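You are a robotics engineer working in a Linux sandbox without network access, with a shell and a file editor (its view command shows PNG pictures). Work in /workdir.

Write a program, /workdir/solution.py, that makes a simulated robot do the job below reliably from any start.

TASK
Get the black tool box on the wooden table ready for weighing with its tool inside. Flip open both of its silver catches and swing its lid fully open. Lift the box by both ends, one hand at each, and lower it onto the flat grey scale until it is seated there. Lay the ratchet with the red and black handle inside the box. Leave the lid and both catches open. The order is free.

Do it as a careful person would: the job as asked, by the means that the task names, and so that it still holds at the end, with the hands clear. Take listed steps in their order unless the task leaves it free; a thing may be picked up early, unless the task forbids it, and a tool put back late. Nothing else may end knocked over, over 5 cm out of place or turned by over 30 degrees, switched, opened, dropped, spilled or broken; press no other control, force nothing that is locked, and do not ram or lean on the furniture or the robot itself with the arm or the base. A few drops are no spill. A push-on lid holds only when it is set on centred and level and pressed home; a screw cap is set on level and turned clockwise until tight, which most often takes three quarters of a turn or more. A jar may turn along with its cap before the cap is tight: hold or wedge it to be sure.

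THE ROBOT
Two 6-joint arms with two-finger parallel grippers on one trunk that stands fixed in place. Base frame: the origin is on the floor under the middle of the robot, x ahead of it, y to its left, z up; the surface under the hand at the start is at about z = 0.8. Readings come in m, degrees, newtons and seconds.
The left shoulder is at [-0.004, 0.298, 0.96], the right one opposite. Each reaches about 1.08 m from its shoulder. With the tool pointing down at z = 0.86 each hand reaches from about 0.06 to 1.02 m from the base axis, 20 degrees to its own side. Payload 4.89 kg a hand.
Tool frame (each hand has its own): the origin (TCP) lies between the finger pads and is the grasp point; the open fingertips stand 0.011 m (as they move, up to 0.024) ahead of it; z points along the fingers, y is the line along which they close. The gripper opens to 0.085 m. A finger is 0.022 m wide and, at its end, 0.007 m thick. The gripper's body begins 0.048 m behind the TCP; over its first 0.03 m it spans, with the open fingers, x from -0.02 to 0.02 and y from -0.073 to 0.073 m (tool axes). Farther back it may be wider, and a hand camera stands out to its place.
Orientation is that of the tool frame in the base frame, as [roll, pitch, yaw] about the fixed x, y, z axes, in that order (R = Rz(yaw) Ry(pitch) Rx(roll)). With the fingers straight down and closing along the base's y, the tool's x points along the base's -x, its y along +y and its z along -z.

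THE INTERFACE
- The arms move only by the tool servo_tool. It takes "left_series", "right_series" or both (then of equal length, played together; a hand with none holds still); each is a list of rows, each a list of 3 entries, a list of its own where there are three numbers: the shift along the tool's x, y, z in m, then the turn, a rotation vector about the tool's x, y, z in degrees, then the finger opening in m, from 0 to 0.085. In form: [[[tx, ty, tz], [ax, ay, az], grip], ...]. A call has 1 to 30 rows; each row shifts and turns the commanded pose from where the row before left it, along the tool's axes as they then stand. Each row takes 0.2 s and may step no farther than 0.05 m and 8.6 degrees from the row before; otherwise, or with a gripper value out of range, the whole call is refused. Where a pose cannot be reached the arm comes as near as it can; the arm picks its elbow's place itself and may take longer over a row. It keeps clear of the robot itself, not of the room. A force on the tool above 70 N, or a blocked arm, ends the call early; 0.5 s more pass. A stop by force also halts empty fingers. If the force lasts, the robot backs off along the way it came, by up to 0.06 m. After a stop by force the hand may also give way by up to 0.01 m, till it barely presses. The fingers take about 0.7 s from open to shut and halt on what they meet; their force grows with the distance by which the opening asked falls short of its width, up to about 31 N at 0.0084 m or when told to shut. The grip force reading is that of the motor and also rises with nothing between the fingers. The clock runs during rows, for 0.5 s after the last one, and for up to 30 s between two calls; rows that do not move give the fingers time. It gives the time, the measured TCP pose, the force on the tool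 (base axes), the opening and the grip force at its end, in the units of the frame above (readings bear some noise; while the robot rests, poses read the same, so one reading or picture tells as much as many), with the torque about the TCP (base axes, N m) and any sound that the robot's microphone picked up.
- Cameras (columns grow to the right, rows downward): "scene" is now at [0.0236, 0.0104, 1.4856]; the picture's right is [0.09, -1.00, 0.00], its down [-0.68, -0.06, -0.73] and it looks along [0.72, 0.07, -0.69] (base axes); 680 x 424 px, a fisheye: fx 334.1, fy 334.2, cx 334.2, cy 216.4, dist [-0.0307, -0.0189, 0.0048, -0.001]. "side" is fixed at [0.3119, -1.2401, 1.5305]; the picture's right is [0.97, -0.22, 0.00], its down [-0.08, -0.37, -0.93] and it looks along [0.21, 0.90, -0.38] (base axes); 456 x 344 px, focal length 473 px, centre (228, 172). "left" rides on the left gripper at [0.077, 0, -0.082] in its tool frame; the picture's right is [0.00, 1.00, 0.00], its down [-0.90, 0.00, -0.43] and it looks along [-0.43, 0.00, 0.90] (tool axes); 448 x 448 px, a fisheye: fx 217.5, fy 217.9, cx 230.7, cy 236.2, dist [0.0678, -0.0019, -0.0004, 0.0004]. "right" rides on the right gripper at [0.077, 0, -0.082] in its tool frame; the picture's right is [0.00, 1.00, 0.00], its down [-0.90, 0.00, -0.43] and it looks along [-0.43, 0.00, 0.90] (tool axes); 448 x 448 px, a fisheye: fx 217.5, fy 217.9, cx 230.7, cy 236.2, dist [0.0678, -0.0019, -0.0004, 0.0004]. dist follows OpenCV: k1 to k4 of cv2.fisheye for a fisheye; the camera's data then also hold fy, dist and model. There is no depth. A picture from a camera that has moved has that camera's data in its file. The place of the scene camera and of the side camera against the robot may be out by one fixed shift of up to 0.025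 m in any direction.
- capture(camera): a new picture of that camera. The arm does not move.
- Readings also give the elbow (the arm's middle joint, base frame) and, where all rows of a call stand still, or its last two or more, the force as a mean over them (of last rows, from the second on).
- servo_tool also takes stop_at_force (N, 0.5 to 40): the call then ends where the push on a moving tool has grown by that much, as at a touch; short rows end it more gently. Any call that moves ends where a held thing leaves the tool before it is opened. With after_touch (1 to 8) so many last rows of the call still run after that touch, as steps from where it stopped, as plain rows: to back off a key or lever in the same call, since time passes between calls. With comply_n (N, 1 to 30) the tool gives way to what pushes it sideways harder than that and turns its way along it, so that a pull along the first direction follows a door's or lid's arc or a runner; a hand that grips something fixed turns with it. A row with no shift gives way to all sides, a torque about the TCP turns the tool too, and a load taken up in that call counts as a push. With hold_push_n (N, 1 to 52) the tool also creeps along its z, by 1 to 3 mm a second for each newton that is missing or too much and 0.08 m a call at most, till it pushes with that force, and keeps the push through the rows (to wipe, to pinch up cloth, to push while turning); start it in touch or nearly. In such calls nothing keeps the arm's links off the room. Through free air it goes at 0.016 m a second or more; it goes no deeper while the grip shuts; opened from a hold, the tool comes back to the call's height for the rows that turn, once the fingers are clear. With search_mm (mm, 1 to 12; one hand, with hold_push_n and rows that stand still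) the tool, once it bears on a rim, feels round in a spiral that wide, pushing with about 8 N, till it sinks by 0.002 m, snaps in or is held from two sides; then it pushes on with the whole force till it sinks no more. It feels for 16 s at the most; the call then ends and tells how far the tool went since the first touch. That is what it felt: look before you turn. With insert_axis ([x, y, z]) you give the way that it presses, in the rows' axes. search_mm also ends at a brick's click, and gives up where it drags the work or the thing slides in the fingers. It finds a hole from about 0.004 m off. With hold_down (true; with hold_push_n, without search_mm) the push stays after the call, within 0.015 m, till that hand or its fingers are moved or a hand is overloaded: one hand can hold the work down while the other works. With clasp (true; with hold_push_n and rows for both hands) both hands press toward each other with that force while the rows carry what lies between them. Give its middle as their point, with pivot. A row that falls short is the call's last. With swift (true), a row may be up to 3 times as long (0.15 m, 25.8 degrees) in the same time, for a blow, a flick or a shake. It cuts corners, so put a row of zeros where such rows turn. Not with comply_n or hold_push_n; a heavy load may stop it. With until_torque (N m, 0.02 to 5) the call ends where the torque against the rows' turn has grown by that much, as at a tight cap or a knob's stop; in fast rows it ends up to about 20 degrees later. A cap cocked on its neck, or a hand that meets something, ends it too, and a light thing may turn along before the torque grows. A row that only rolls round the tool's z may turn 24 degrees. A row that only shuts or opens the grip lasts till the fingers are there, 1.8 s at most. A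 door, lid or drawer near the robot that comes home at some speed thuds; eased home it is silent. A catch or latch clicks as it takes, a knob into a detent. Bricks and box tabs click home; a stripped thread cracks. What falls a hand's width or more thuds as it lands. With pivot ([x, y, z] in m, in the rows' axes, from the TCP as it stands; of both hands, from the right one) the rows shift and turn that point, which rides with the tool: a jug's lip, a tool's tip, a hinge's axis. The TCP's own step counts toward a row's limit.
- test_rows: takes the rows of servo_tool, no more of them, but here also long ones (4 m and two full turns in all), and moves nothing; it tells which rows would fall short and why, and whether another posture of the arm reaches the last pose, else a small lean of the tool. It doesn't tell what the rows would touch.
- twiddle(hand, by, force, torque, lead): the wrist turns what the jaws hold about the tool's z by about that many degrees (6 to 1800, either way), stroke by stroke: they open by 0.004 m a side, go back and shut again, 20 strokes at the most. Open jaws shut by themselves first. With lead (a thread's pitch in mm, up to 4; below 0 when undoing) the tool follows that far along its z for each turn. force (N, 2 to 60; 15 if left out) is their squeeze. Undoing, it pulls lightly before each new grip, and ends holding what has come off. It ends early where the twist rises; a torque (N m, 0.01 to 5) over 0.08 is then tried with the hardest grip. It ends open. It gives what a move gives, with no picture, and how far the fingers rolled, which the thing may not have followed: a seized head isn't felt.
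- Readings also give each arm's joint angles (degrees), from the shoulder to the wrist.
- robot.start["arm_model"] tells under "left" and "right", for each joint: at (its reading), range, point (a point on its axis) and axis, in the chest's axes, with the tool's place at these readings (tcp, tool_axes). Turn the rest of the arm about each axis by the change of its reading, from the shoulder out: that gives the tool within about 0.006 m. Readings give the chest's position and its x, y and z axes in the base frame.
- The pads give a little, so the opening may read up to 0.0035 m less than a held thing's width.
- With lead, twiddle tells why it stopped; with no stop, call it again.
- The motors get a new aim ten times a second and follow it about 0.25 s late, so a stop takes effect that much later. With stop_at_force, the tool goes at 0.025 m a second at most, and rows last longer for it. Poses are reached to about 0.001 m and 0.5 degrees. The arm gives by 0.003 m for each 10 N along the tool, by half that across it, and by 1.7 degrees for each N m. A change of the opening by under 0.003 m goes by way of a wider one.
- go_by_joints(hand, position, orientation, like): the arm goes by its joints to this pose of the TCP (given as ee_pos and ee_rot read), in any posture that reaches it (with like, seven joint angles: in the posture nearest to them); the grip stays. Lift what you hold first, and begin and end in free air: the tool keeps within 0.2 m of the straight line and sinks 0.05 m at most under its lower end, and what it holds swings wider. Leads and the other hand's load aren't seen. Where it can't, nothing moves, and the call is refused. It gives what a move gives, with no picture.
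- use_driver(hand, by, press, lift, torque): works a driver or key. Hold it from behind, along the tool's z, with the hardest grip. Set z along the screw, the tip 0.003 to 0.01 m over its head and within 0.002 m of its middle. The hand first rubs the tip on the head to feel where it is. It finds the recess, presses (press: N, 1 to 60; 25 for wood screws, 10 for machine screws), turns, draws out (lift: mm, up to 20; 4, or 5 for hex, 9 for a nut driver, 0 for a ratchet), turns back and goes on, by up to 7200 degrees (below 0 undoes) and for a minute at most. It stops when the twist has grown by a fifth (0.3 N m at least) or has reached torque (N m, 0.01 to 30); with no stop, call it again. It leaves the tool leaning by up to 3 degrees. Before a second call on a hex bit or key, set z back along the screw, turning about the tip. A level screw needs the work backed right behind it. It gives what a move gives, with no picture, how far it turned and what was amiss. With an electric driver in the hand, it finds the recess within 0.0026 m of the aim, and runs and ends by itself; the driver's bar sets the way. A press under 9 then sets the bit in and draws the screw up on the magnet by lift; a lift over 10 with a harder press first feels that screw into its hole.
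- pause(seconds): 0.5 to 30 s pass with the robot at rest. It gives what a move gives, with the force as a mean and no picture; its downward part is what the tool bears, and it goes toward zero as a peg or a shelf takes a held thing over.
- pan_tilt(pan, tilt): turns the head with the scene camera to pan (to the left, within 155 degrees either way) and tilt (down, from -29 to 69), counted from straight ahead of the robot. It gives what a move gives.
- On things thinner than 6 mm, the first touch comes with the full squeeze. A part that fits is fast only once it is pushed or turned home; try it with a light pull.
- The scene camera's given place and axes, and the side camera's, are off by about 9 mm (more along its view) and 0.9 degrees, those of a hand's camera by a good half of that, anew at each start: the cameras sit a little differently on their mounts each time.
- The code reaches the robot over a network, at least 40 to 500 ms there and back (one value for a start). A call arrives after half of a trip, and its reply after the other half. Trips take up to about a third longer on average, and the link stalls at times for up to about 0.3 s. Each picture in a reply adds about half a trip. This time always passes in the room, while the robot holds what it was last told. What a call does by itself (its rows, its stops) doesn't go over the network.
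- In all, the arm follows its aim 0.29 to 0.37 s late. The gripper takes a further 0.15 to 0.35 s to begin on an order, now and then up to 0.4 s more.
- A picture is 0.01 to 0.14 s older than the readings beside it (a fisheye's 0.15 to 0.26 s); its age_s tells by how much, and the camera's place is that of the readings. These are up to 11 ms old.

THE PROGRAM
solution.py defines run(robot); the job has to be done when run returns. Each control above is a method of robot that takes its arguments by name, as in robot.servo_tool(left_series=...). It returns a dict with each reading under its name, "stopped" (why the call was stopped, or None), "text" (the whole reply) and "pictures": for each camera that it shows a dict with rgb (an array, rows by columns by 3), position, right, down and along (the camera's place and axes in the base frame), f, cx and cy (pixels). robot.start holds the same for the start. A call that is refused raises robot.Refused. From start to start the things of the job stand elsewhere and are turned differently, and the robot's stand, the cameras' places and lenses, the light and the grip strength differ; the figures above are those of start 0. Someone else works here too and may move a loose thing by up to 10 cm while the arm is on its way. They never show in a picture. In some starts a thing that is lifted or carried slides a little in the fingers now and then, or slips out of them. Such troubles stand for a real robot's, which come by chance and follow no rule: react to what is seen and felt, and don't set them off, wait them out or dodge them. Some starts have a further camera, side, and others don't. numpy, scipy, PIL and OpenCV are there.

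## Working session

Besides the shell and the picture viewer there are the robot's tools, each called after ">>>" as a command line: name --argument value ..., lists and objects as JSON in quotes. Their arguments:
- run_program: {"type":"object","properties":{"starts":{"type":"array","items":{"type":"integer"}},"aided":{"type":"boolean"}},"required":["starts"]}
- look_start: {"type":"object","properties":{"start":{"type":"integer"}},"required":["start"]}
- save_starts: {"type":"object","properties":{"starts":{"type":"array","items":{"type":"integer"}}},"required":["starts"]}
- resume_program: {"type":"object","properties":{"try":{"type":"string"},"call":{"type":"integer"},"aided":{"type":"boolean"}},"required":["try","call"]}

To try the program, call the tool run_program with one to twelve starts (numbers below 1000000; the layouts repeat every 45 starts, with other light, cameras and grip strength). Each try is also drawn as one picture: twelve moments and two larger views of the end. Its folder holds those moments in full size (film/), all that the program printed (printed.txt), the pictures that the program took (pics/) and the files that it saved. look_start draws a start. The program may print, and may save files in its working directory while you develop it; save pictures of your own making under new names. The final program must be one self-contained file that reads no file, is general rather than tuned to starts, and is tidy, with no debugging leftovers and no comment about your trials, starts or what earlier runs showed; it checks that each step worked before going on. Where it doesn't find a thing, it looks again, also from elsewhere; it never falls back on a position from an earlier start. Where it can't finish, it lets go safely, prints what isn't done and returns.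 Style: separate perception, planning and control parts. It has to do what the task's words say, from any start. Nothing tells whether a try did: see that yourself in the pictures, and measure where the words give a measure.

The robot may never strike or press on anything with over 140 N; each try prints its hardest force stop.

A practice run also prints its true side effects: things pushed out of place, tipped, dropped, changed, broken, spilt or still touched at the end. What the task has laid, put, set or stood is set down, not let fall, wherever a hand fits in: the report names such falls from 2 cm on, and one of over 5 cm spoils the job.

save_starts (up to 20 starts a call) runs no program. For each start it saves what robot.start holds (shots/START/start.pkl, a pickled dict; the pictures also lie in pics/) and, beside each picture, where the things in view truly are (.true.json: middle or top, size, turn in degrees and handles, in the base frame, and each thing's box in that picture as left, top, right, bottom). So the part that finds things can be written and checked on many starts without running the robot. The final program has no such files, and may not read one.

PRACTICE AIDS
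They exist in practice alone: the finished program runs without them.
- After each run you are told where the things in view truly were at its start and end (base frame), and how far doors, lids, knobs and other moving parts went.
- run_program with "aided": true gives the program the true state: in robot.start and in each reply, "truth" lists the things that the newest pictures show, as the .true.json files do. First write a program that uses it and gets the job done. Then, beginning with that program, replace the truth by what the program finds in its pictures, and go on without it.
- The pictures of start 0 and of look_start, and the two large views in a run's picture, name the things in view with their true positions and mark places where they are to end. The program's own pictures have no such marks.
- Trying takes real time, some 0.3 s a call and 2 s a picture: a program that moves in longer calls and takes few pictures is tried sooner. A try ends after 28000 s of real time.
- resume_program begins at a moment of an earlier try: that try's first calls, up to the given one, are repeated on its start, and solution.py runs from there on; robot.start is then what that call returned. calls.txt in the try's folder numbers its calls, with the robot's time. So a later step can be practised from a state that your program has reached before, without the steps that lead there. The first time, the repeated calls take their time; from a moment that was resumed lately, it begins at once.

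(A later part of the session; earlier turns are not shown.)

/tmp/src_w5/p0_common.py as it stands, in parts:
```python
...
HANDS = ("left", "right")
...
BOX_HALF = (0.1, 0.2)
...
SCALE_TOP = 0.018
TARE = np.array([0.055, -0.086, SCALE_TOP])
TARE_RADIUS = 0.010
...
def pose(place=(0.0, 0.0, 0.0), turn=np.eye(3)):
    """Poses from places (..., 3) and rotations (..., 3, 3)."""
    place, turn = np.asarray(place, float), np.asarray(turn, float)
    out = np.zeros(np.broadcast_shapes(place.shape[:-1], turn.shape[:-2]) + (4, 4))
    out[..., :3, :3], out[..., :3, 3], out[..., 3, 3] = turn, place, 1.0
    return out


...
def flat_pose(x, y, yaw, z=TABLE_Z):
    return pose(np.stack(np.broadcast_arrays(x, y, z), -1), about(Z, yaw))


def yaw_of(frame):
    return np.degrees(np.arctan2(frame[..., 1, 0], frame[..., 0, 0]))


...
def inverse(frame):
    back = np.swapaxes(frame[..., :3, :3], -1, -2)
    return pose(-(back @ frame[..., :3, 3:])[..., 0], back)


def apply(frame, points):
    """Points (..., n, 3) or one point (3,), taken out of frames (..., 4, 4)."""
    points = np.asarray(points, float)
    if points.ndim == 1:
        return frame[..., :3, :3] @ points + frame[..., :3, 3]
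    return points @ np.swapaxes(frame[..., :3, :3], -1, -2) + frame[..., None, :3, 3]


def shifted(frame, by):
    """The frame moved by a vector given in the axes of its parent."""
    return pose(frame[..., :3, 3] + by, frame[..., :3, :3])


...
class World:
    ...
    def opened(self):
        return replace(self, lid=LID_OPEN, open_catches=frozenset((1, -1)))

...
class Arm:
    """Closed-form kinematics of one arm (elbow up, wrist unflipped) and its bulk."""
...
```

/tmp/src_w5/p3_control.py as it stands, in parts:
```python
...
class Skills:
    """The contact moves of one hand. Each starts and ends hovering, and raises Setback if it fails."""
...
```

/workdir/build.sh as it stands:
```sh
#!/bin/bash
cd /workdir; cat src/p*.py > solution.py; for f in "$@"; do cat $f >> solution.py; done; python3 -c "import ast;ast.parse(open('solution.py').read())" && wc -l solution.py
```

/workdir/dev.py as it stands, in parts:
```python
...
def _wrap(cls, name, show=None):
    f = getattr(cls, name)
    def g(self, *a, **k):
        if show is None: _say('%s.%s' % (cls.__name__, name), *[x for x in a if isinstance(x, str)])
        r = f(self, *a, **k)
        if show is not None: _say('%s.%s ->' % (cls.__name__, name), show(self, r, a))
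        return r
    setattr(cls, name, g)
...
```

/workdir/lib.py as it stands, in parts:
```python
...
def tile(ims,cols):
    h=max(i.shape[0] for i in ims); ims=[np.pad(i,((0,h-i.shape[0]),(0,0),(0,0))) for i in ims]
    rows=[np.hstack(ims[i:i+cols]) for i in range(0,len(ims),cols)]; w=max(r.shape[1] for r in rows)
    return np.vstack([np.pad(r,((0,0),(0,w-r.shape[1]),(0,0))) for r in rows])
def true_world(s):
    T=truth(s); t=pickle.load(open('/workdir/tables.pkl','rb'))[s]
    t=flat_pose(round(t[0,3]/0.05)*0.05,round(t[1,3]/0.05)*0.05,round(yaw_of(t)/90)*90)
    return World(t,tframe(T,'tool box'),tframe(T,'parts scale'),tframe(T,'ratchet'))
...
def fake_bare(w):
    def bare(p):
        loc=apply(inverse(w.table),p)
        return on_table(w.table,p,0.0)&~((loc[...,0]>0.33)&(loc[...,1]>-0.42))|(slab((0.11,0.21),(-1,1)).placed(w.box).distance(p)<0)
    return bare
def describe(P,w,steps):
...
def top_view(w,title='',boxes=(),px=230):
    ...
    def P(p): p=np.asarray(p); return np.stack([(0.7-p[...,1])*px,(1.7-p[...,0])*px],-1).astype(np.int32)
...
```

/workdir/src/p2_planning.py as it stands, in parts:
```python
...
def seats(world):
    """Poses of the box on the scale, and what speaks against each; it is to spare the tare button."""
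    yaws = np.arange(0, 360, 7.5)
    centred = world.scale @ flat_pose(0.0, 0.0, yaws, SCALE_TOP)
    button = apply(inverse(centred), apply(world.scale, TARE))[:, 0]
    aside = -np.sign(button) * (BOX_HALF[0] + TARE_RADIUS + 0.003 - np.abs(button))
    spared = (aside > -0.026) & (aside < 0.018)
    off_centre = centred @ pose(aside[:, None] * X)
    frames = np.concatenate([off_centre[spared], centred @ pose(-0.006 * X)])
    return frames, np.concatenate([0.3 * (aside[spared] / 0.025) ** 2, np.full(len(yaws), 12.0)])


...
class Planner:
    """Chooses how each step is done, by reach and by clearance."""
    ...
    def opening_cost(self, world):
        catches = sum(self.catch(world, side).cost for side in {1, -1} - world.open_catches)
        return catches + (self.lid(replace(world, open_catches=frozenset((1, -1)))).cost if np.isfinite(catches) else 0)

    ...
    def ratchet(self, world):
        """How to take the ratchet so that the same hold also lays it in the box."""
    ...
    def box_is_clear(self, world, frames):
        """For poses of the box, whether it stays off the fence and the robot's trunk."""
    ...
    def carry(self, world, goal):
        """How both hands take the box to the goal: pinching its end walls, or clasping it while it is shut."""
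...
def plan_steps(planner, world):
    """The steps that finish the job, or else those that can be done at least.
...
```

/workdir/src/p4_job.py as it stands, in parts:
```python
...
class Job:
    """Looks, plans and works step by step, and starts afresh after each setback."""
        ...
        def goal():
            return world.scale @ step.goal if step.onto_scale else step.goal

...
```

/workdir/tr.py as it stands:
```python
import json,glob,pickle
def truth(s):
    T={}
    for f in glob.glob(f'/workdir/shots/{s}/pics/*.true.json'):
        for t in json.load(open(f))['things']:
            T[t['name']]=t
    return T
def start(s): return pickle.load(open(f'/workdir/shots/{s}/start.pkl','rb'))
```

View /workdir/runs/017_start87/film.png

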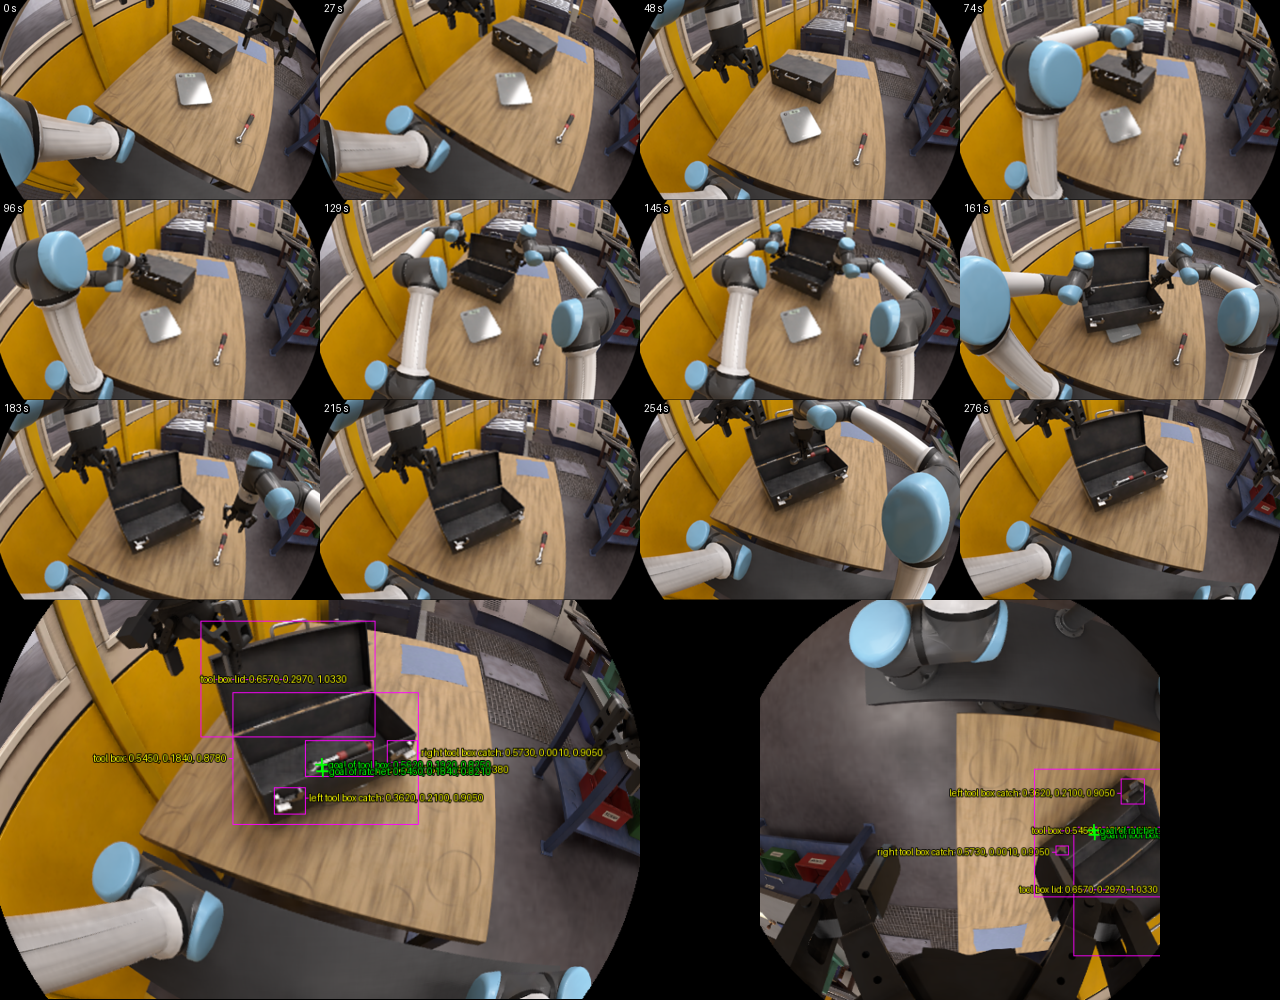

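```bash
cd /workdir; grep -v Tracker.update runs/017_start87/trace.txt | cut -c1-200 | sed -n '/put_ratchet_in/,$p' | head -60; echo ======; grep -v Tracker.update runs/017_start89/trace.txt | cut -c1-220 | sed -n '/^plan/,/SETBACK/p' | head -50
```

```text
Job.put_ratchet_in
  #69 t178 n14 l [0.298 0.269 1.258] F[-0.5 -0.2  0.1] M[-0.04  0.02  0.01] w0.0852 
  #70 t183 n21 r [ 0.452 -0.144  1.027] F[ 0.  -0.2  0.1] M[0.01 0.03 0.02] w0.0479 
  #71 pic right
Eyes.search_ratchet -> True in=False (0.4839 -0.1519 170.2)
  #72 t191 n11 r [ 0.45  -0.146  0.878] F[-0.3  0.1 -0.1] M[ 0.03  0.04 -0.01] w0.0479 
  #73 pic right
Eyes.search_ratchet -> True in=False (0.4829 -0.1517 169.5)
Skills.pick right
  #74 t193 n1 r [ 0.45  -0.146  0.878] F[ 0.1 -0.1  0.1] M[ 0.02 -0.01 -0.03] w0.0321 
  #75 t196 n6 r [ 0.448 -0.145  0.828] F[-0.   0.4 -0.1] M[-0.02  0.    0.02] w0.0321 
  #76 t198 n1 r [ 0.448 -0.145  0.828] F[0.1 0.1 0.4] M[-0.01  0.06  0.05] w0.0158 
  #77 t200 n8 r [ 0.448 -0.146  0.844] F[ 0.  -0.2 -2.3] M[ 0.   -0.02 -0.02] w0.0158 
  #78 t201 n3 r [ 0.448 -0.146  0.88 ] F[ 0.8  0.1 -2.5] M[ 0.    0.01 -0.01] w0.0158 
  #79 t204 n29 r [ 0.471 -0.101  0.978] F[-0.1  0.   0. ] M[ 0.02 -0.03  0.  ] w0.0001 ['stopped in row 9 (right hand): the held thing left the tool; the commanded pose is now the measured one']
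SETBACK a move was stopped: stopped in row 9 (right hand): the held thing left the tool; the commanded pose is now the measured one
Job.let_go
  #80 t207 n5 r [ 0.472 -0.101  1.027] F[-0.2 -0.2  0. ] M[-0.01 -0.02 -0.03] w0.0001 
Job.survey
  #81 t211 n17 r [ 0.402 -0.212  1.181] F[ 0.1 -0.3 -0.4] M[ 0.    0.   -0.01] w0.0852 
  #82 t215 n16 r [ 0.3   -0.271  1.259] F[-0.1 -0.1  0.1] M[ 0.01 -0.01  0.02] w0.0852 
  #84 pic scene
  #85 pic left
  #86 pic right
Eyes.search_box -> True lid 105 (0.5484 0.1847 45.4) sp1.2
Eyes.search_scale -> True (0.5610 0.1927 126.9)
Eyes.search_ratchet -> True in=False (0.4923 -0.1586 171.8)
plan: ratchet 0s
Job.put_ratchet_in
  #87 t224 n18 r [ 0.418 -0.21   1.14 ] F[-0.2 -0.2  0.3] M[-0.01 -0.01 -0.02] w0.0487 
  #88 t229 n18 r [ 0.457 -0.153  1.026] F[-0.   0.1  0.2] M[0.02 0.05 0.03] w0.0487 
  #89 pic right
Eyes.search_ratchet -> True in=False (0.4917 -0.1582 172.5)
  #90 t237 n11 r [ 0.457 -0.153  0.877] F[-0.1  0.1  0.1] M[-0.03 -0.01 -0.03] w0.0487 
  #91 pic right
Eyes.search_ratchet -> True in=False (0.4913 -0.1576 172.5)
Skills.pick right
  #92 t238 n1 r [ 0.457 -0.153  0.877] F[ 0.1 -0.1  0.1] M[ 0.01 -0.01 -0.01] w0.0322 
  #93 t242 n6 r [ 0.456 -0.152  0.829] F[-0.1  0.1 -0.3] M[ 0.04 -0.02 -0.01] w0.0322 
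  #94 t243 n1 r [ 0.456 -0.152  0.829] F[-0.1  0.1  0.2] M[ 0.03  0.04 -0.01] w0.0153 
  #95 t245 n7 r [ 0.457 -0.153  0.843] F[-0.1 -0.1 -2.3] M[-0.02  0.01  0.01] w0.0153 
  #96 t247 n3 r [ 0.457 -0.153  0.878] F[ 0.1  0.6 -3.1] M[-0.02 -0.01  0.02] w0.0153 
  #97 t254 n30 r [0.55  0.183 1.005] F[ 0.2  0.2 -2.5] M[ 0.01 -0.02  0.02] w0.0153 
  #98 pic right
  #99 pic scene
Eyes.follow_box -> True lid 105 (0.5482 0.1846 45.4) sp1.0
Skills.lay right
  #100 t255 n1 r [0.55  0.183 1.005] F[-0.4  0.  -2.1] M[-0.01 -0.03  0.  ] w0.0153 
  #101 t259 n17 r [0.549 0.184 0.921] F[-0.3  0.  -2.6] M[ 0.01 -0.02  0.02] w0.0153 
  #102 t263 n16 r [0.55  0.183 0.853] F[-0.4  0.1 -3.1] M[ 0.02 -0.01 -0.01] w0.0153 ['stopped in row 16 (right hand): the force on the tool changed by as much as was asked; the commanded pose now ']
  #103 t265 n1 r [0.55  0.183 0.853] F[ 0.2  0.  -0.4] M[ 0.03 -0.01  0.  ] w0.0319 
  #104 t268 n14 r [0.546 0.185 1.045] F[-0.1 -0.2  0.2] M[0.   0.01 0.02] w0.0319 
  #105 pic right
Eyes.search_ratchet -> True in=True (0.5757 0.1577 136.1)
Job.survey
  #106 t274 n24 r [ 0.297 -0.27   1.259] F[-0.2 -0.1 -0.2] M[0.01 0.02 0.  ] w0.0852 
  #108 pic scene
  #109 pic left
  #110 pic right
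Eyes.search_box -> True lid 105 (0.5483 0.1845 45.5) sp1.2
======
plan: carry(0.81,0.15,165) carryS(-0.01,0.01,-53) open ratchet 1s
Job.carry
  #18 t59 n17 l [0.707 0.21  1.055] F[ 0.7 -0.3  0. ] M[0.03 0.01 0.02] w0.0853 
  #19 t66 n29 r [0.927 0.041 1.054] F[0.1 0.4 0.1] M[ 0.01 -0.01 -0.04] w0.0855 
  #20 pic scene
  #21 pic left
  #22 pic right
Eyes.follow_box -> True lid 0 (0.8956 0.2313 143.9) sp0.5
Eyes.search_scale -> True (0.5556 -0.0029 169.4)
Porter.take
  #23 t76 n11 l [0.721 0.206 0.919] F[-0.1  0.5 -0. ] M[-0.01  0.02  0.01] w0.0853 r [0.92  0.051 0.934] F[-0.   0.2 -0.2] M[ 0.   -0.01  0.03] w0.0855 
  #24 t78 n8 l [0.731 0.198 0.919] F[-2.8  2.9  0.4] M[ 0.03  0.01 -0.03] w0.0853 r [0.909 0.058 0.933] F[ 3.6 -2.7  0.6] M[-0.12 -0.15  0.09] w0.0855 
  #25 t80 n6 l [0.731 0.198 0.919] F[-18.6  12.8   2.2] M[ 0.09  0.03 -0.07] w0.0854 r [0.907 0.058 0.933] F[15.3 -6.6  1.2] M[-0.35 -0.68  0.22] w0.0849 
  #26 t83 n6 l [0.732 0.198 0.919] F[-30.8  18.9   5.5] M[ 0.08  0.07 -0.18] w0.0854 r [0.907 0.058 0.933] F[ 24.7 -11.7   0.4] M[-0.56 -1.09  0.38] w0.0849 
  #27 t85 n5 l [0.732 0.198 0.919] F[-31.6  19.5   5.9] M[ 0.09  0.04 -0.15] w0.0854 r [0.907 0.057 0.933] F[ 31.  -13.9  -0.2] M[-0.56 -1.37  0.46] w0.0849 
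  #28 t88 n12 l [0.71  0.151 0.915] F[-26.4  18.   -2.8] M[ 0.05  0.06 -1.13] w0.0847 r [0.897 0.032 0.934] F[ 29.3 -13.4  -0.4] M[-0.58 -1.29  0.44] w0.0854 
  #29 t92 n12 l [0.69  0.105 0.913] F[-32.8  18.4  -5. ] M[ 0.14 -0.02 -1.15] w0.0841 r [0.889 0.008 0.934] F[ 35.1 -15.4  -0.6] M[-0.62 -1.5   0.59] w0.0854 
  #30 t95 n10 l [0.67  0.059 0.913] F[-33.4  14.2  -4.9] M[ 0.1  0.  -1.1] w0.0836 r [ 0.879 -0.011  0.934] F[ 36.1 -12.1  -1.6] M[-0.47 -1.6   0.62] w0.0856 
  #31 t96 n4 l [0.67  0.059 0.913] F[-34.4  12.2  -3.4] M[ 0.06 -0.06 -1.08] w0.0836 r [ 0.879 -0.011  0.934] F[ 36.  -11.5  -1.8] M[-0.54 -1.56  0.61] w0.0856 
  #32 t98 n4 l [0.67  0.059 0.912] F[-32.4  12.4  -1.5] M[-0.01 -0.04 -1.03] w0.0836 r [ 0.879 -0.011  0.934] F[ 35.8 -12.   -1.7] M[-0.49 -1.56  0.6 ] w0.0856 
Porter.lower -> [-0.007  0.001]
Porter.leave
  #33 t101 n6 l [0.655 0.064 0.916] F[-0.3  0.3 -0.2] M[0.   0.04 0.03] w0.0850 r [ 0.896 -0.01   0.932] F[-0.6  0.3 -0.8] M[ 0.02 -0.01  0.02] w0.0854 
  #34 t104 n10 l [0.645 0.065 1.051] F[-0.1 -0.4  0. ] M[-0.02 -0.07  0.01] w0.0850 r [ 0.906 -0.013  1.055] F[-0.  -0.2  0.3] M[0.   0.01 0.04] w0.0854 
  #35 pic scene
  #36 pic left
  #37 pic right
Eyes.follow_box -> True lid 0 (0.8270 0.1513 158.6) sp0.9
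SETBACK the tool box has been moved
plan: carryS(-0.01,0.01,-53) open ratchet 1s
Job.carry
  #45 t131 n21 l [0.913 0.367 1.056] F[ 0.5  0.  -0.3] M[ 0.03 -0.04 -0.03] w0.0850 
  #46 t136 n23 r [ 0.739 -0.072  1.056] F[0.3 0.2 0.2] M[-0.03  0.   -0.01] w0.0854 
  #47 pic scene
  #48 pic left
  #49 pic right
Eyes.follow_box -> True lid 0 (0.8268 0.1507 158.6) sp0.9
Eyes.search_scale -> True (0.5556 -0.0005 168.9)
Porter.take
  #50 t146 n12 l [0.907 0.364 0.914] F[ 0.1 -0.  -0.2] M[0.01 0.   0.02] w0.0850 r [ 0.744 -0.061  0.899] F[ 0.  -0.   0.2] M[-0.02  0.02 -0.04] w0.0854 
  #51 t149 n9 l [0.903 0.351 0.918] F[ 5.4 10.6 -2.8] M[ 0.16 -0.09 -0.1 ] w0.0850 r [ 0.75  -0.048  0.899] F[-3.6 -4.8  0.8] M[0.   0.04 0.13] w0.0854 
  #52 t151 n6 l [0.902 0.351 0.918] F[11.8 20.1 -3.6] M[ 0.23 -0.14 -0.06] w0.0850 r [ 0.75  -0.048  0.899] F[-10.9 -19.1   2.1] M[-0.04  0.06  0.27] w0.0854 
  #53 t154 n6 l [0.902 0.351 0.918] F[14.2 29.8 -4.5] M[ 0.36 -0.13 -0.06] w0.0850 r [ 0.75  -0.048  0.899] F[-17.  -32.8   1.1] M[-0.17  0.06  0.4 ] w0.0854 
  #54 t156 n9 l [0.901 0.352 0.935] F[13.3 31.9 -9.7] M[ 0.42 -0.12 -0.02] w0.0850 r [ 0.752 -0.048  0.911] F[-13.2 -31.9 -12.7] M[-0.29  0.09  0.6 ] w0.0850 
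  #55 t159 n10 l [0.902 0.352 0.961] F[14.  33.6 -9.4] M[ 0.46 -0.1  -0.03] w0.0850 r [ 0.752 -0.048  0.937] F[-14.1 -33.6 -12.8] M[-0.27  0.15  0.57] w0.0850 
  #56 t163 n13 l [0.871 0.295 0.964] F[19.5 30.4 -9.3] M[ 0.45 -0.12  0.  ] w0.0850 r [ 0.648 -0.069  0.939] F[-19.9 -31.1 -13.1] M[-0.36  0.17  0.42] w0.0850 
  #57 pic scene
Eyes.search_scale -> True (0.5544 -0.0029 170.7)
  #58 t167 n13 l [0.835 0.231 0.964] F[26.4 28.2 -9.2] M[ 0.5  -0.14 -0.06] w0.0850 r [ 0.55  -0.086  0.939] F[-26.8 -28.3 -13.2] M[-0.33  0.15  0.36] w0.0850 
  #59 pic scene
```

```bash
cd /workdir && cat > /tmp/v.py <<'E'
import sys; sys.path.insert(0,'/workdir')
from lib import *
ims=[]
for s in (18,36,8,17):
    w=true_world(s); print(s,'table',w.table[:2,3],yaw_of(w.table),'box',w.box[:2,3],yaw_of(w.box),'scale',w.scale[:2,3],yaw_of(w.scale),'rat',w.ratchet[:2,3],yaw_of(w.ratchet))
    ims.append(top_view(w,str(s),px=300))
cv2.imwrite('/workdir/pics/a.png',tile(ims,2))
E
python3 /tmp/v.py; ls shots/18 shots/18/pics
```

```text
18 table [ 0.85 -0.25] -180.0 box [ 0.764 -0.165] 164.0 scale [ 1.115 -0.296] -109.99999999999999 rat [0.983 0.115] 72.0
36 table [ 0.45 -0.65] 0.0 box [ 0.756 -0.972] -97.0 scale [ 0.855 -0.623] 39.0 rat [ 0.357 -0.585] 88.0
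8 table [ 1.05 -0.05] -89.99999999999999 box [ 0.928 -0.173] 85.0 scale [0.967 0.176] -46.99999999999999 rat [0.643 0.281] 103.0
17 table [ 1.05 -0.05] -89.99999999999999 box [ 0.915 -0.107] 76.0 scale [0.934 0.196] 15.999999999999996 rat [0.665 0.272] -64.0
shots/18:
pics
start.pkl

shots/18/pics:
000_left.json
000_left.png
000_left.true.json
000_right.json
000_right.png
000_right.true.json
000_scene.json
000_scene.png
000_scene.true.json
000_side.json
000_side.png
000_side.true.json
```

View /workdir/pics/a.png

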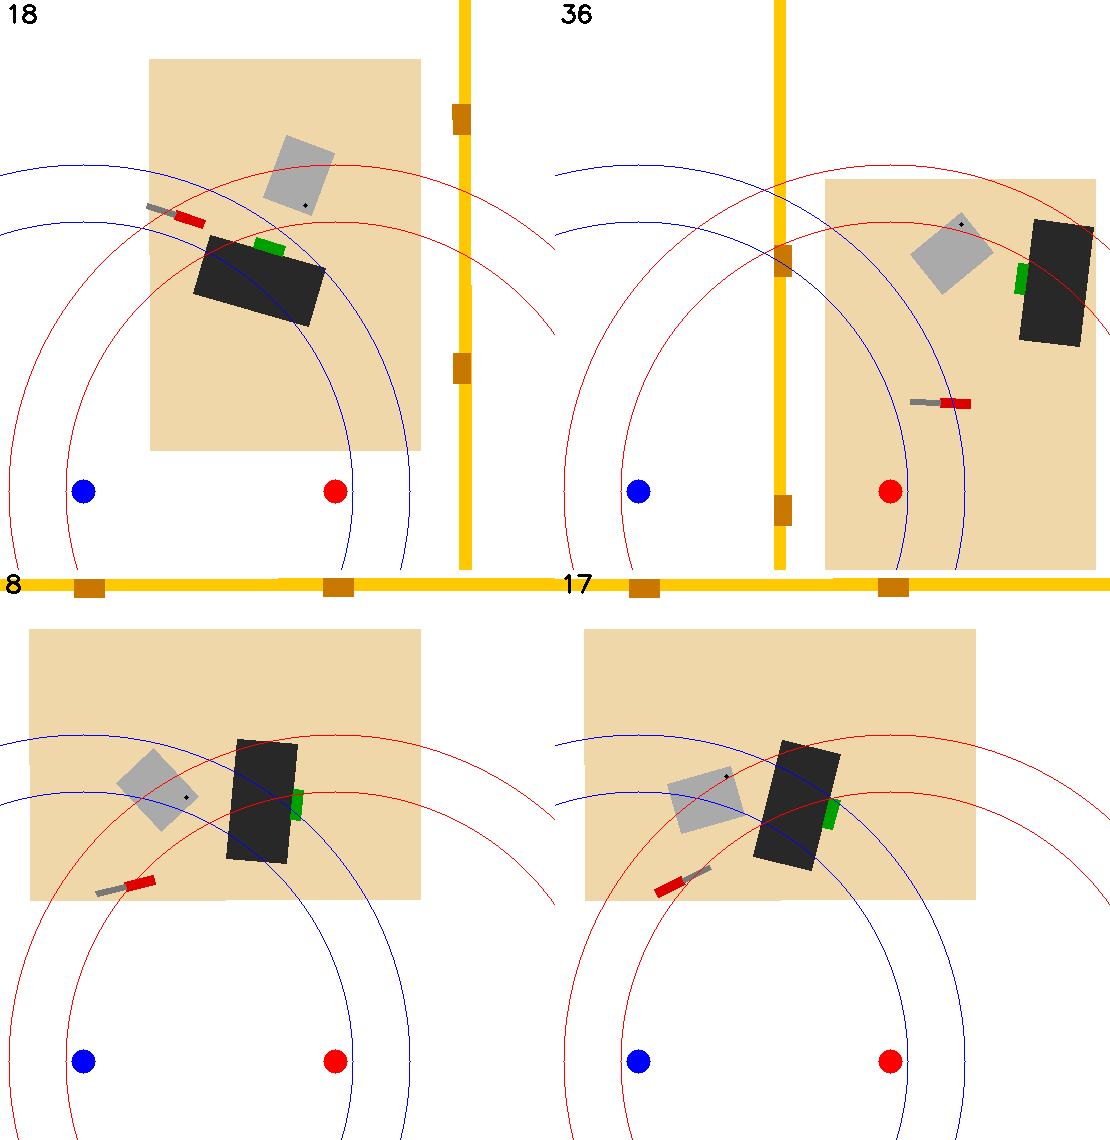

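```bash
cd /workdir && cat > t15.py <<'E'
from lib import *
import lib
W=float(sys.argv[1])
def seats2(world):
    yaws = np.arange(0, 360, 7.5)
    centred = world.scale @ flat_pose(0.0, 0.0, yaws, SCALE_TOP)
    button = apply(inverse(centred), apply(world.scale, TARE))[:, 0]
    aside = -np.sign(button) * (BOX_HALF[0] + TARE_RADIUS + 0.003 - np.abs(button))
    spared = (aside > -0.026) & (aside < 0.018)
    off_centre = centred @ pose(aside[:, None] * X)
    frames = np.concatenate([off_centre[spared], centred @ pose(-0.006 * X)])
    return frames, np.concatenate([W * ((np.abs(aside[spared])-0.011) / 0.012) ** 2, np.full(len(yaws), 12.0)])
if W>0: lib.seats=seats2
r=start(0); P=Planner({h:Arm(h,r) for h in HANDS})
for s in range(45):
    if s in (18,36): continue
    w=true_world(s); w.bare=fake_bare(w)
    steps=plan_steps(P,w)
    off=[1000*np.linalg.norm(st.goal[:2,3]) for st in steps if st.onto_scale]
    print('%2d off %4.1f'%(s,off[0] if off else -1),describe(P,w,steps),flush=True)
E
(python3 t15.py 0 > /tmp/o15a.txt & python3 t15.py 1.0 > /tmp/o15b.txt; wait); paste -d'\n' /tmp/o15a.txt /tmp/o15b.txt | uniq -u | cut -c1-200; for f in a b; do awk '{print $3}' /tmp/o15$f.txt | sort -n | tr '\n' ' '; echo; done
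```

```text
Still running in the background as job /tmp/bash_jobs.1000/d5ba7a70a0f0 (pid 6408).
```

```bash
cat /tmp/bash_jobs.1000/d5ba7a70a0f0/stdout | sed 's/open\[[^]]*\]/open/; s/rat\[[^]]*\]/rat/'
```

```text
 0 off 17.0 clasp[3.0 L-30,18R-0,-28→0.36,-0.05,180] open pinch[1.6 L30,0R30,0→S 0.58,0.17,156] rat
 0 off 13.3 clasp[3.0 L-30,18R-0,-28→0.36,-0.05,180] open pinch[1.6 L30,0R30,0→S 0.58,0.17,149] rat
 2 off 17.0 clasp[2.6 L0,0R-0,-28→0.56,0.15,-150] open pinch[1.6 L10,0R30,0→S 0.32,0.10,-101] rat
 2 off 15.7 clasp[2.6 L0,0R-0,-28→S 0.33,0.09,-138] open rat
 3 off 20.6 open rat pinch[2.4 L40,0R40,0→S 0.46,0.09,90]
 3 off 12.5 open rat pinch[2.6 L30,10R40,0→S 0.47,0.10,106]
 5 off 22.4 open pinch[4.7 L50,20R30,-10→0.66,0.05,-30] rat pinch[1.4 L0,0R0,10→S 0.37,0.20,-51]
 5 off 13.3 open pinch[4.8 L50,20R30,-10→0.66,0.25,-15] rat pinch[2.4 L0,10R30,-10→S 0.38,0.20,-66]
 6 off 13.3 open rat pinch[1.0 L0,0R0,0→S 0.34,0.17,-28]
 6 off 11.3 open rat pinch[1.0 L0,0R0,0→S 0.34,0.17,-36]
13 off 11.0 clasp[2.6 L0,0R-30,-28→0.61,0.35,150] open rat pinch[1.5 L30,0R0,0→S 0.41,0.03,146]
13 off 11.3 clasp[2.6 L0,0R-30,-28→0.61,0.35,150] open rat pinch[1.5 L30,0R0,0→S 0.41,0.03,154]
23 off 11.3 open rat pinch[2.5 L30,10R30,-10→S 0.33,0.10,88]
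23 off 11.0 open rat pinch[2.5 L30,10R30,-10→S 0.33,0.10,81]
24 off 17.0 open rat pinch[1.5 L20,0R20,0→S 0.48,0.26,21]
24 off 11.3 open rat pinch[1.6 L10,10R20,0→S 0.48,0.27,7]
25 off 15.7 SLIDE[6.4 L0,0R29,-13→0.71,0.05,60] open rat pinch[1.3 L0,0R30,0→S 0.48,0.26,80]
25 off 12.5 SLIDE[6.4 L0,0R29,-13→0.66,-0.05,60] open rat pinch[1.3 L0,0R30,0→S 0.48,0.27,88]
26 off 15.7 clasp[2.8 L0,0R30,18→S 0.54,0.24,29] open rat
26 off 12.5 clasp[2.8 L0,0R30,18→S 0.54,0.24,37] open rat
37 off 20.6 SLIDE[6.0 L-28,0R18,-0→0.71,-0.10,60] open rat pinch[1.4 L-10,0R10,0→S 0.46,0.17,88]
37 off 15.7 SLIDE[6.0 L-28,0R18,-0→0.71,-0.10,60] open rat pinch[1.9 L40,0R30,0→S 0.46,0.17,96]
42 off 20.6 open pinch[3.3 L20,10R20,20→S 0.55,0.18,45] rat
42 off 15.7 open pinch[3.3 L20,10R20,20→S 0.55,0.18,52] rat
6.0 6.0 11.0 11.0 11.0 11.3 11.3 11.3 11.3 11.3 11.3 11.3 12.5 12.5 12.5 12.5 12.5 12.5 12.5 12.5 13.3 13.3 13.3 13.3 13.3 13.3 13.3 13.3 15.7 15.7 15.7 15.7 15.7 17.0 17.0 17.0 17.0 17.0 20.6 20.6 20.6 22.4 22.4 
6.0 6.0 11.0 11.0 11.0 11.3 11.3 11.3 11.3 11.3 11.3 11.3 11.3 11.3 12.5 12.5 12.5 12.5 12.5 12.5 12.5 12.5 12.5 12.5 12.5 13.3 13.3 13.3 13.3 13.3 13.3 13.3 13.3 13.3 15.7 15.7 15.7 15.7 15.7 15.7 17.0 17.0 22.4 
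```

```bash
cd /workdir && python3 - <<'E'
p='src/p2_planning.py'; s=open(p).read()
old='''    return frames, np.concatenate([0.3 * (aside[spared] / 0.025) ** 2, np.full(len(yaws), 12.0)])'''
new='''    extra = np.abs(aside[spared]) - np.abs(aside).min()
    return frames, np.concatenate([(extra / 0.012) ** 2, np.full(len(yaws), 12.0)])'''
assert old in s; s=s.replace(old,new); open(p,'w').write(s)
E
cat > /tmp/v.py <<'E'
import sys; sys.path.insert(0,'/workdir')
from lib import *
r=start(0); P=Planner({h:Arm(h,r) for h in HANDS})
ims=[]
for s in (8,27):
    w=true_world(s); w.bare=fake_bare(w); print(s,'scale',w.scale[:2,3],yaw_of(w.scale))
    fr,c=seats(w); fr=fr[c<10]; c=c[c<10]
    for f,k in zip(fr,c):
        wo=replace(w.opened(),box=f); ws=replace(w,box=f)
        print('  yaw %4.0f cost %.1f clear %s/%s pinch %.1f clasp %.1f open %.1f rat %.1f'%(yaw_of(f),k,P.box_is_clear(ws,f[None])[0],P.box_is_clear(wo,f[None])[0],P.carry(wo,f).cost,P.carry(ws,f).cost,P.opening_cost(ws),P.ratchet(wo).cost))
    ims.append(top_view(w,str(s),boxes=fr[np.argsort(c)[:2]],px=300))
cv2.imwrite('/workdir/pics/a.png',tile(ims,2))
E
python3 /tmp/v.py
```

```text
8 scale [0.967 0.176] -46.99999999999999
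  yaw   58 cost 0.2 clear True/True pinch inf clasp inf open 4.9 rat 0.5
  yaw   66 cost 0.0 clear True/True pinch inf clasp inf open inf rat 1.5
  yaw   73 cost 0.0 clear True/True pinch inf clasp inf open inf rat 1.6
  yaw   80 cost 0.0 clear True/True pinch inf clasp inf open inf rat 2.0
  yaw   88 cost 0.0 clear True/True pinch inf clasp inf open inf rat inf
  yaw   96 cost 0.2 clear True/True pinch inf clasp inf open inf rat inf
  yaw -130 cost 0.6 clear True/True pinch inf clasp inf open inf rat 0.8
  yaw -122 cost 0.2 clear True/True pinch inf clasp inf open inf rat 0.5
  yaw -114 cost 0.0 clear True/True pinch inf clasp inf open inf rat 0.5
  yaw -107 cost 0.0 clear True/True pinch inf clasp inf open inf rat 0.4
  yaw -100 cost 0.0 clear True/True pinch inf clasp inf open inf rat 0.4
  yaw  -92 cost 0.0 clear True/True pinch inf clasp inf open inf rat 0.4
  yaw  -85 cost 0.2 clear True/True pinch inf clasp inf open inf rat 0.4
  yaw  -77 cost 0.9 clear True/True pinch inf clasp inf open 4.0 rat 0.4
27 scale [0.512 0.332] -87.0
  yaw   18 cost 0.2 clear True/False pinch inf clasp inf open 0.8 rat 0.0
  yaw   26 cost 0.0 clear True/False pinch inf clasp inf open 0.7 rat 0.0
  yaw   33 cost 0.0 clear False/False pinch inf clasp inf open 0.9 rat 0.0
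  yaw   41 cost 0.0 clear False/False pinch inf clasp inf open 0.9 rat 0.0
  yaw   48 cost 0.0 clear False/False pinch inf clasp inf open 0.8 rat 0.0
  yaw   55 cost 0.2 clear True/False pinch inf clasp inf open 0.8 rat 0.0
  yaw -170 cost 0.6 clear True/True pinch inf clasp inf open inf rat 1.6
  yaw -162 cost 0.2 clear True/True pinch inf clasp inf open inf rat 1.8
  yaw -154 cost 0.0 clear True/True pinch inf clasp inf open inf rat 1.7
  yaw -147 cost 0.0 clear False/False pinch inf clasp inf open inf rat 0.7
  yaw -140 cost 0.0 clear False/False pinch inf clasp inf open inf rat 0.4
  yaw -132 cost 0.0 clear False/False pinch inf clasp inf open inf rat 0.4
  yaw -125 cost 0.2 clear False/False pinch inf clasp inf open inf rat 0.3
  yaw -117 cost 0.9 clear False/False pinch inf clasp inf open inf rat 0.0
```

View /workdir/pics/a.png

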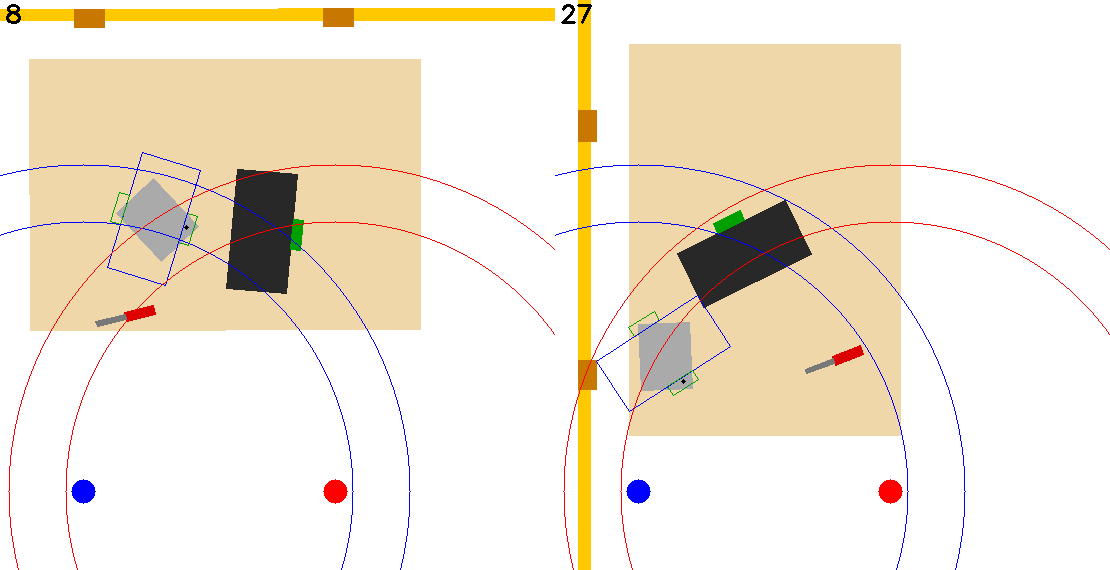

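```bash
cd /workdir && cat > dev2.py <<'E'

# ---- experiment: off-balance grip on the ratchet
_pick0 = Skills.pick
_count = [0]
def _pick(self, hand, hold):
    _count[0] += 1
    if _count[0] == 1:
        along = np.cross(hold[:3, 1], Z); along *= np.sign(along @ _JOB.world.ratchet[:3, 0])
        hold = shifted(hold, along * (0.016 if _JOB.world.table[1, 3] > 0 else -0.016))
    return _pick0(self, hand, hold)
Skills.pick = _pick
for _n in ('set_down', '_swing_flat'): _wrap(Skills, _n)
_ji = Job.__init__
def _job(self, robot):
    global _JOB
    _JOB = self; _ji(self, robot)
Job.__init__ = _job
E
python3 - <<'E'
import sys; sys.path.insert(0,'/workdir')
from lib import *
for s in (6,12,31,40,39,35): print(s,true_world(s).table[:2,3])
E
./build.sh dev.py dev2.py
```

```text
6 [0.85 0.05]
12 [0.85 0.  ]
31 [0.85 0.05]
40 [0.85 0.05]
39 [0.85 0.05]
35 [0.85 0.05]
2272 solution.py
```

```bash
cd /workdir && sed -i 's/_JOB.world.table\[1, 3\] > 0/_JOB.world.scale[1, 3] > 0/' dev2.py && ./build.sh dev.py dev2.py
```

```text
2272 solution.py
```

>>> run_program --starts '[6,12]' --aided true

```text
start 6: the program ran to its end; ended at 342 s after 130 calls; force stops 0; side effects: none; picture: runs/018_start6/film.png
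truly, at the start (base frame, m): left tool box catch middle [0.529, 0.35, 0.918], turned to 0.0 degrees (shut 0.0, open 80.0); right tool box catch middle [0.51, 0.094, 0.918], turned to 0.0 degrees (shut 0.0, open 80.0); tool box lid middle [0.626, 0.214, 0.952], turned to -0.0 degrees (shut 0.0, open 105.0); tool box middle [0.63, 0.214, 0.86], turned -4.0 degrees; parts scale middle [0.33, 0.174, 0.809], turned -163.0 degrees; ratchet middle [0.493, -0.175, 0.816], turned 150.0 degrees
truly, at the end (base frame, m): left tool box catch middle [0.335, 0.351, 0.905], turned to 80.0 degrees (shut 0.0, open 80.0); right tool box catch middle [0.159, 0.112, 0.905], turned to 80.0 degrees (shut 0.0, open 80.0); tool box lid middle [0.465, 0.072, 1.033], turned to 105.0 degrees (shut 0.0, open 105.0); tool box middle [0.336, 0.166, 0.878], turned -36.0 degrees; parts scale middle [0.33, 0.174, 0.809], turned -163.0 degrees; ratchet middle [0.317, 0.136, 0.838], turned 54.0 degrees; inside of the tool box top [0.336, 0.166, 0.821], turned -36.0 degrees; parts scale tare button middle [0.253, 0.241, 0.819], slid to -0.0 (shut 0.0, open 0.002)
truly, parts that move: left tool box catch turns from 0 (shut) to 80 (open) degrees: 0 at the start, 0 to 80 on the way, 80 at the end; right tool box catch turns from 0 (shut) to 80 (open) degrees: 0 at the start, 0 to 80 on the way, 80 at the end; tool box lid turns from 0 (shut) to 105 (open) degrees: -0 at the start, -0 to 105 on the way, 105 at the end; parts scale tare button slides from 0 (shut) to 2 (open) mm: -0 at the start, -0 to -0 on the way, -0 at the end
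plan: open ratchet carryS(-0.01,0.01,128) 1s
Setback: the ratchet met something above the box's floor.
plan: carryS(-0.01,0.01,128) 0s
The open box stands on the scale with the ratchet in it.
calls 130 clock 340.6

start 12: the program ran to its end; ended at 285 s after 103 calls; force stops 0; side effects: none; picture: runs/018_start12/film.png
truly, at the start (base frame, m): left tool box catch middle [0.573, -0.041, 0.918], turned to 0.0 degrees (shut 0.0, open 80.0); right tool box catch middle [0.545, -0.297, 0.918], turned to 0.0 degrees (shut 0.0, open 80.0); tool box lid middle [0.665, -0.181, 0.952], turned to -0.0 degrees (shut 0.0, open 105.0); tool box middle [0.669, -0.181, 0.86], turned -6.0 degrees; parts scale middle [0.34, -0.182, 0.809], turned -138.0 degrees; ratchet middle [0.368, -0.37, 0.816], turned -177.0 degrees
truly, at the end (base frame, m): left tool box catch middle [0.267, -0.018, 0.905], turned to 80.0 degrees (shut 0.0, open 80.0); right tool box catch middle [0.213, -0.31, 0.905], turned to 80.0 degrees (shut 0.0, open 80.0); tool box lid middle [0.505, -0.212, 1.033], turned to 105.0 degrees (shut 0.0, open 105.0); tool box middle [0.349, -0.184, 0.878], turned -10.0 degrees; parts scale middle [0.34, -0.182, 0.809], turned -138.0 degrees; ratchet middle [0.347, -0.202, 0.838], turned 79.0 degrees; inside of the tool box top [0.349, -0.184, 0.821], turned -10.0 degrees
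truly, parts that move: left tool box catch turns from 0 (shut) to 80 (open) degrees: 0 at the start, 0 to 80 on the way, 80 at the end; right tool box catch turns from 0 (shut) to 80 (open) degrees: 0 at the start, 0 to 80 on the way, 80 at the end; tool box lid turns from 0 (shut) to 105 (open) degrees: -0 at the start, -0 to 105 on the way, 105 at the end; parts scale tare button slides from 0 (shut) to 2 (open) mm: -0 at the start, -0 to -0 on the way, -0 at the end
plan: open ratchet carryS(-0.01,0.01,128) 1s
The open box stands on the scale with the ratchet in it.
calls 103 clock 283.2
```

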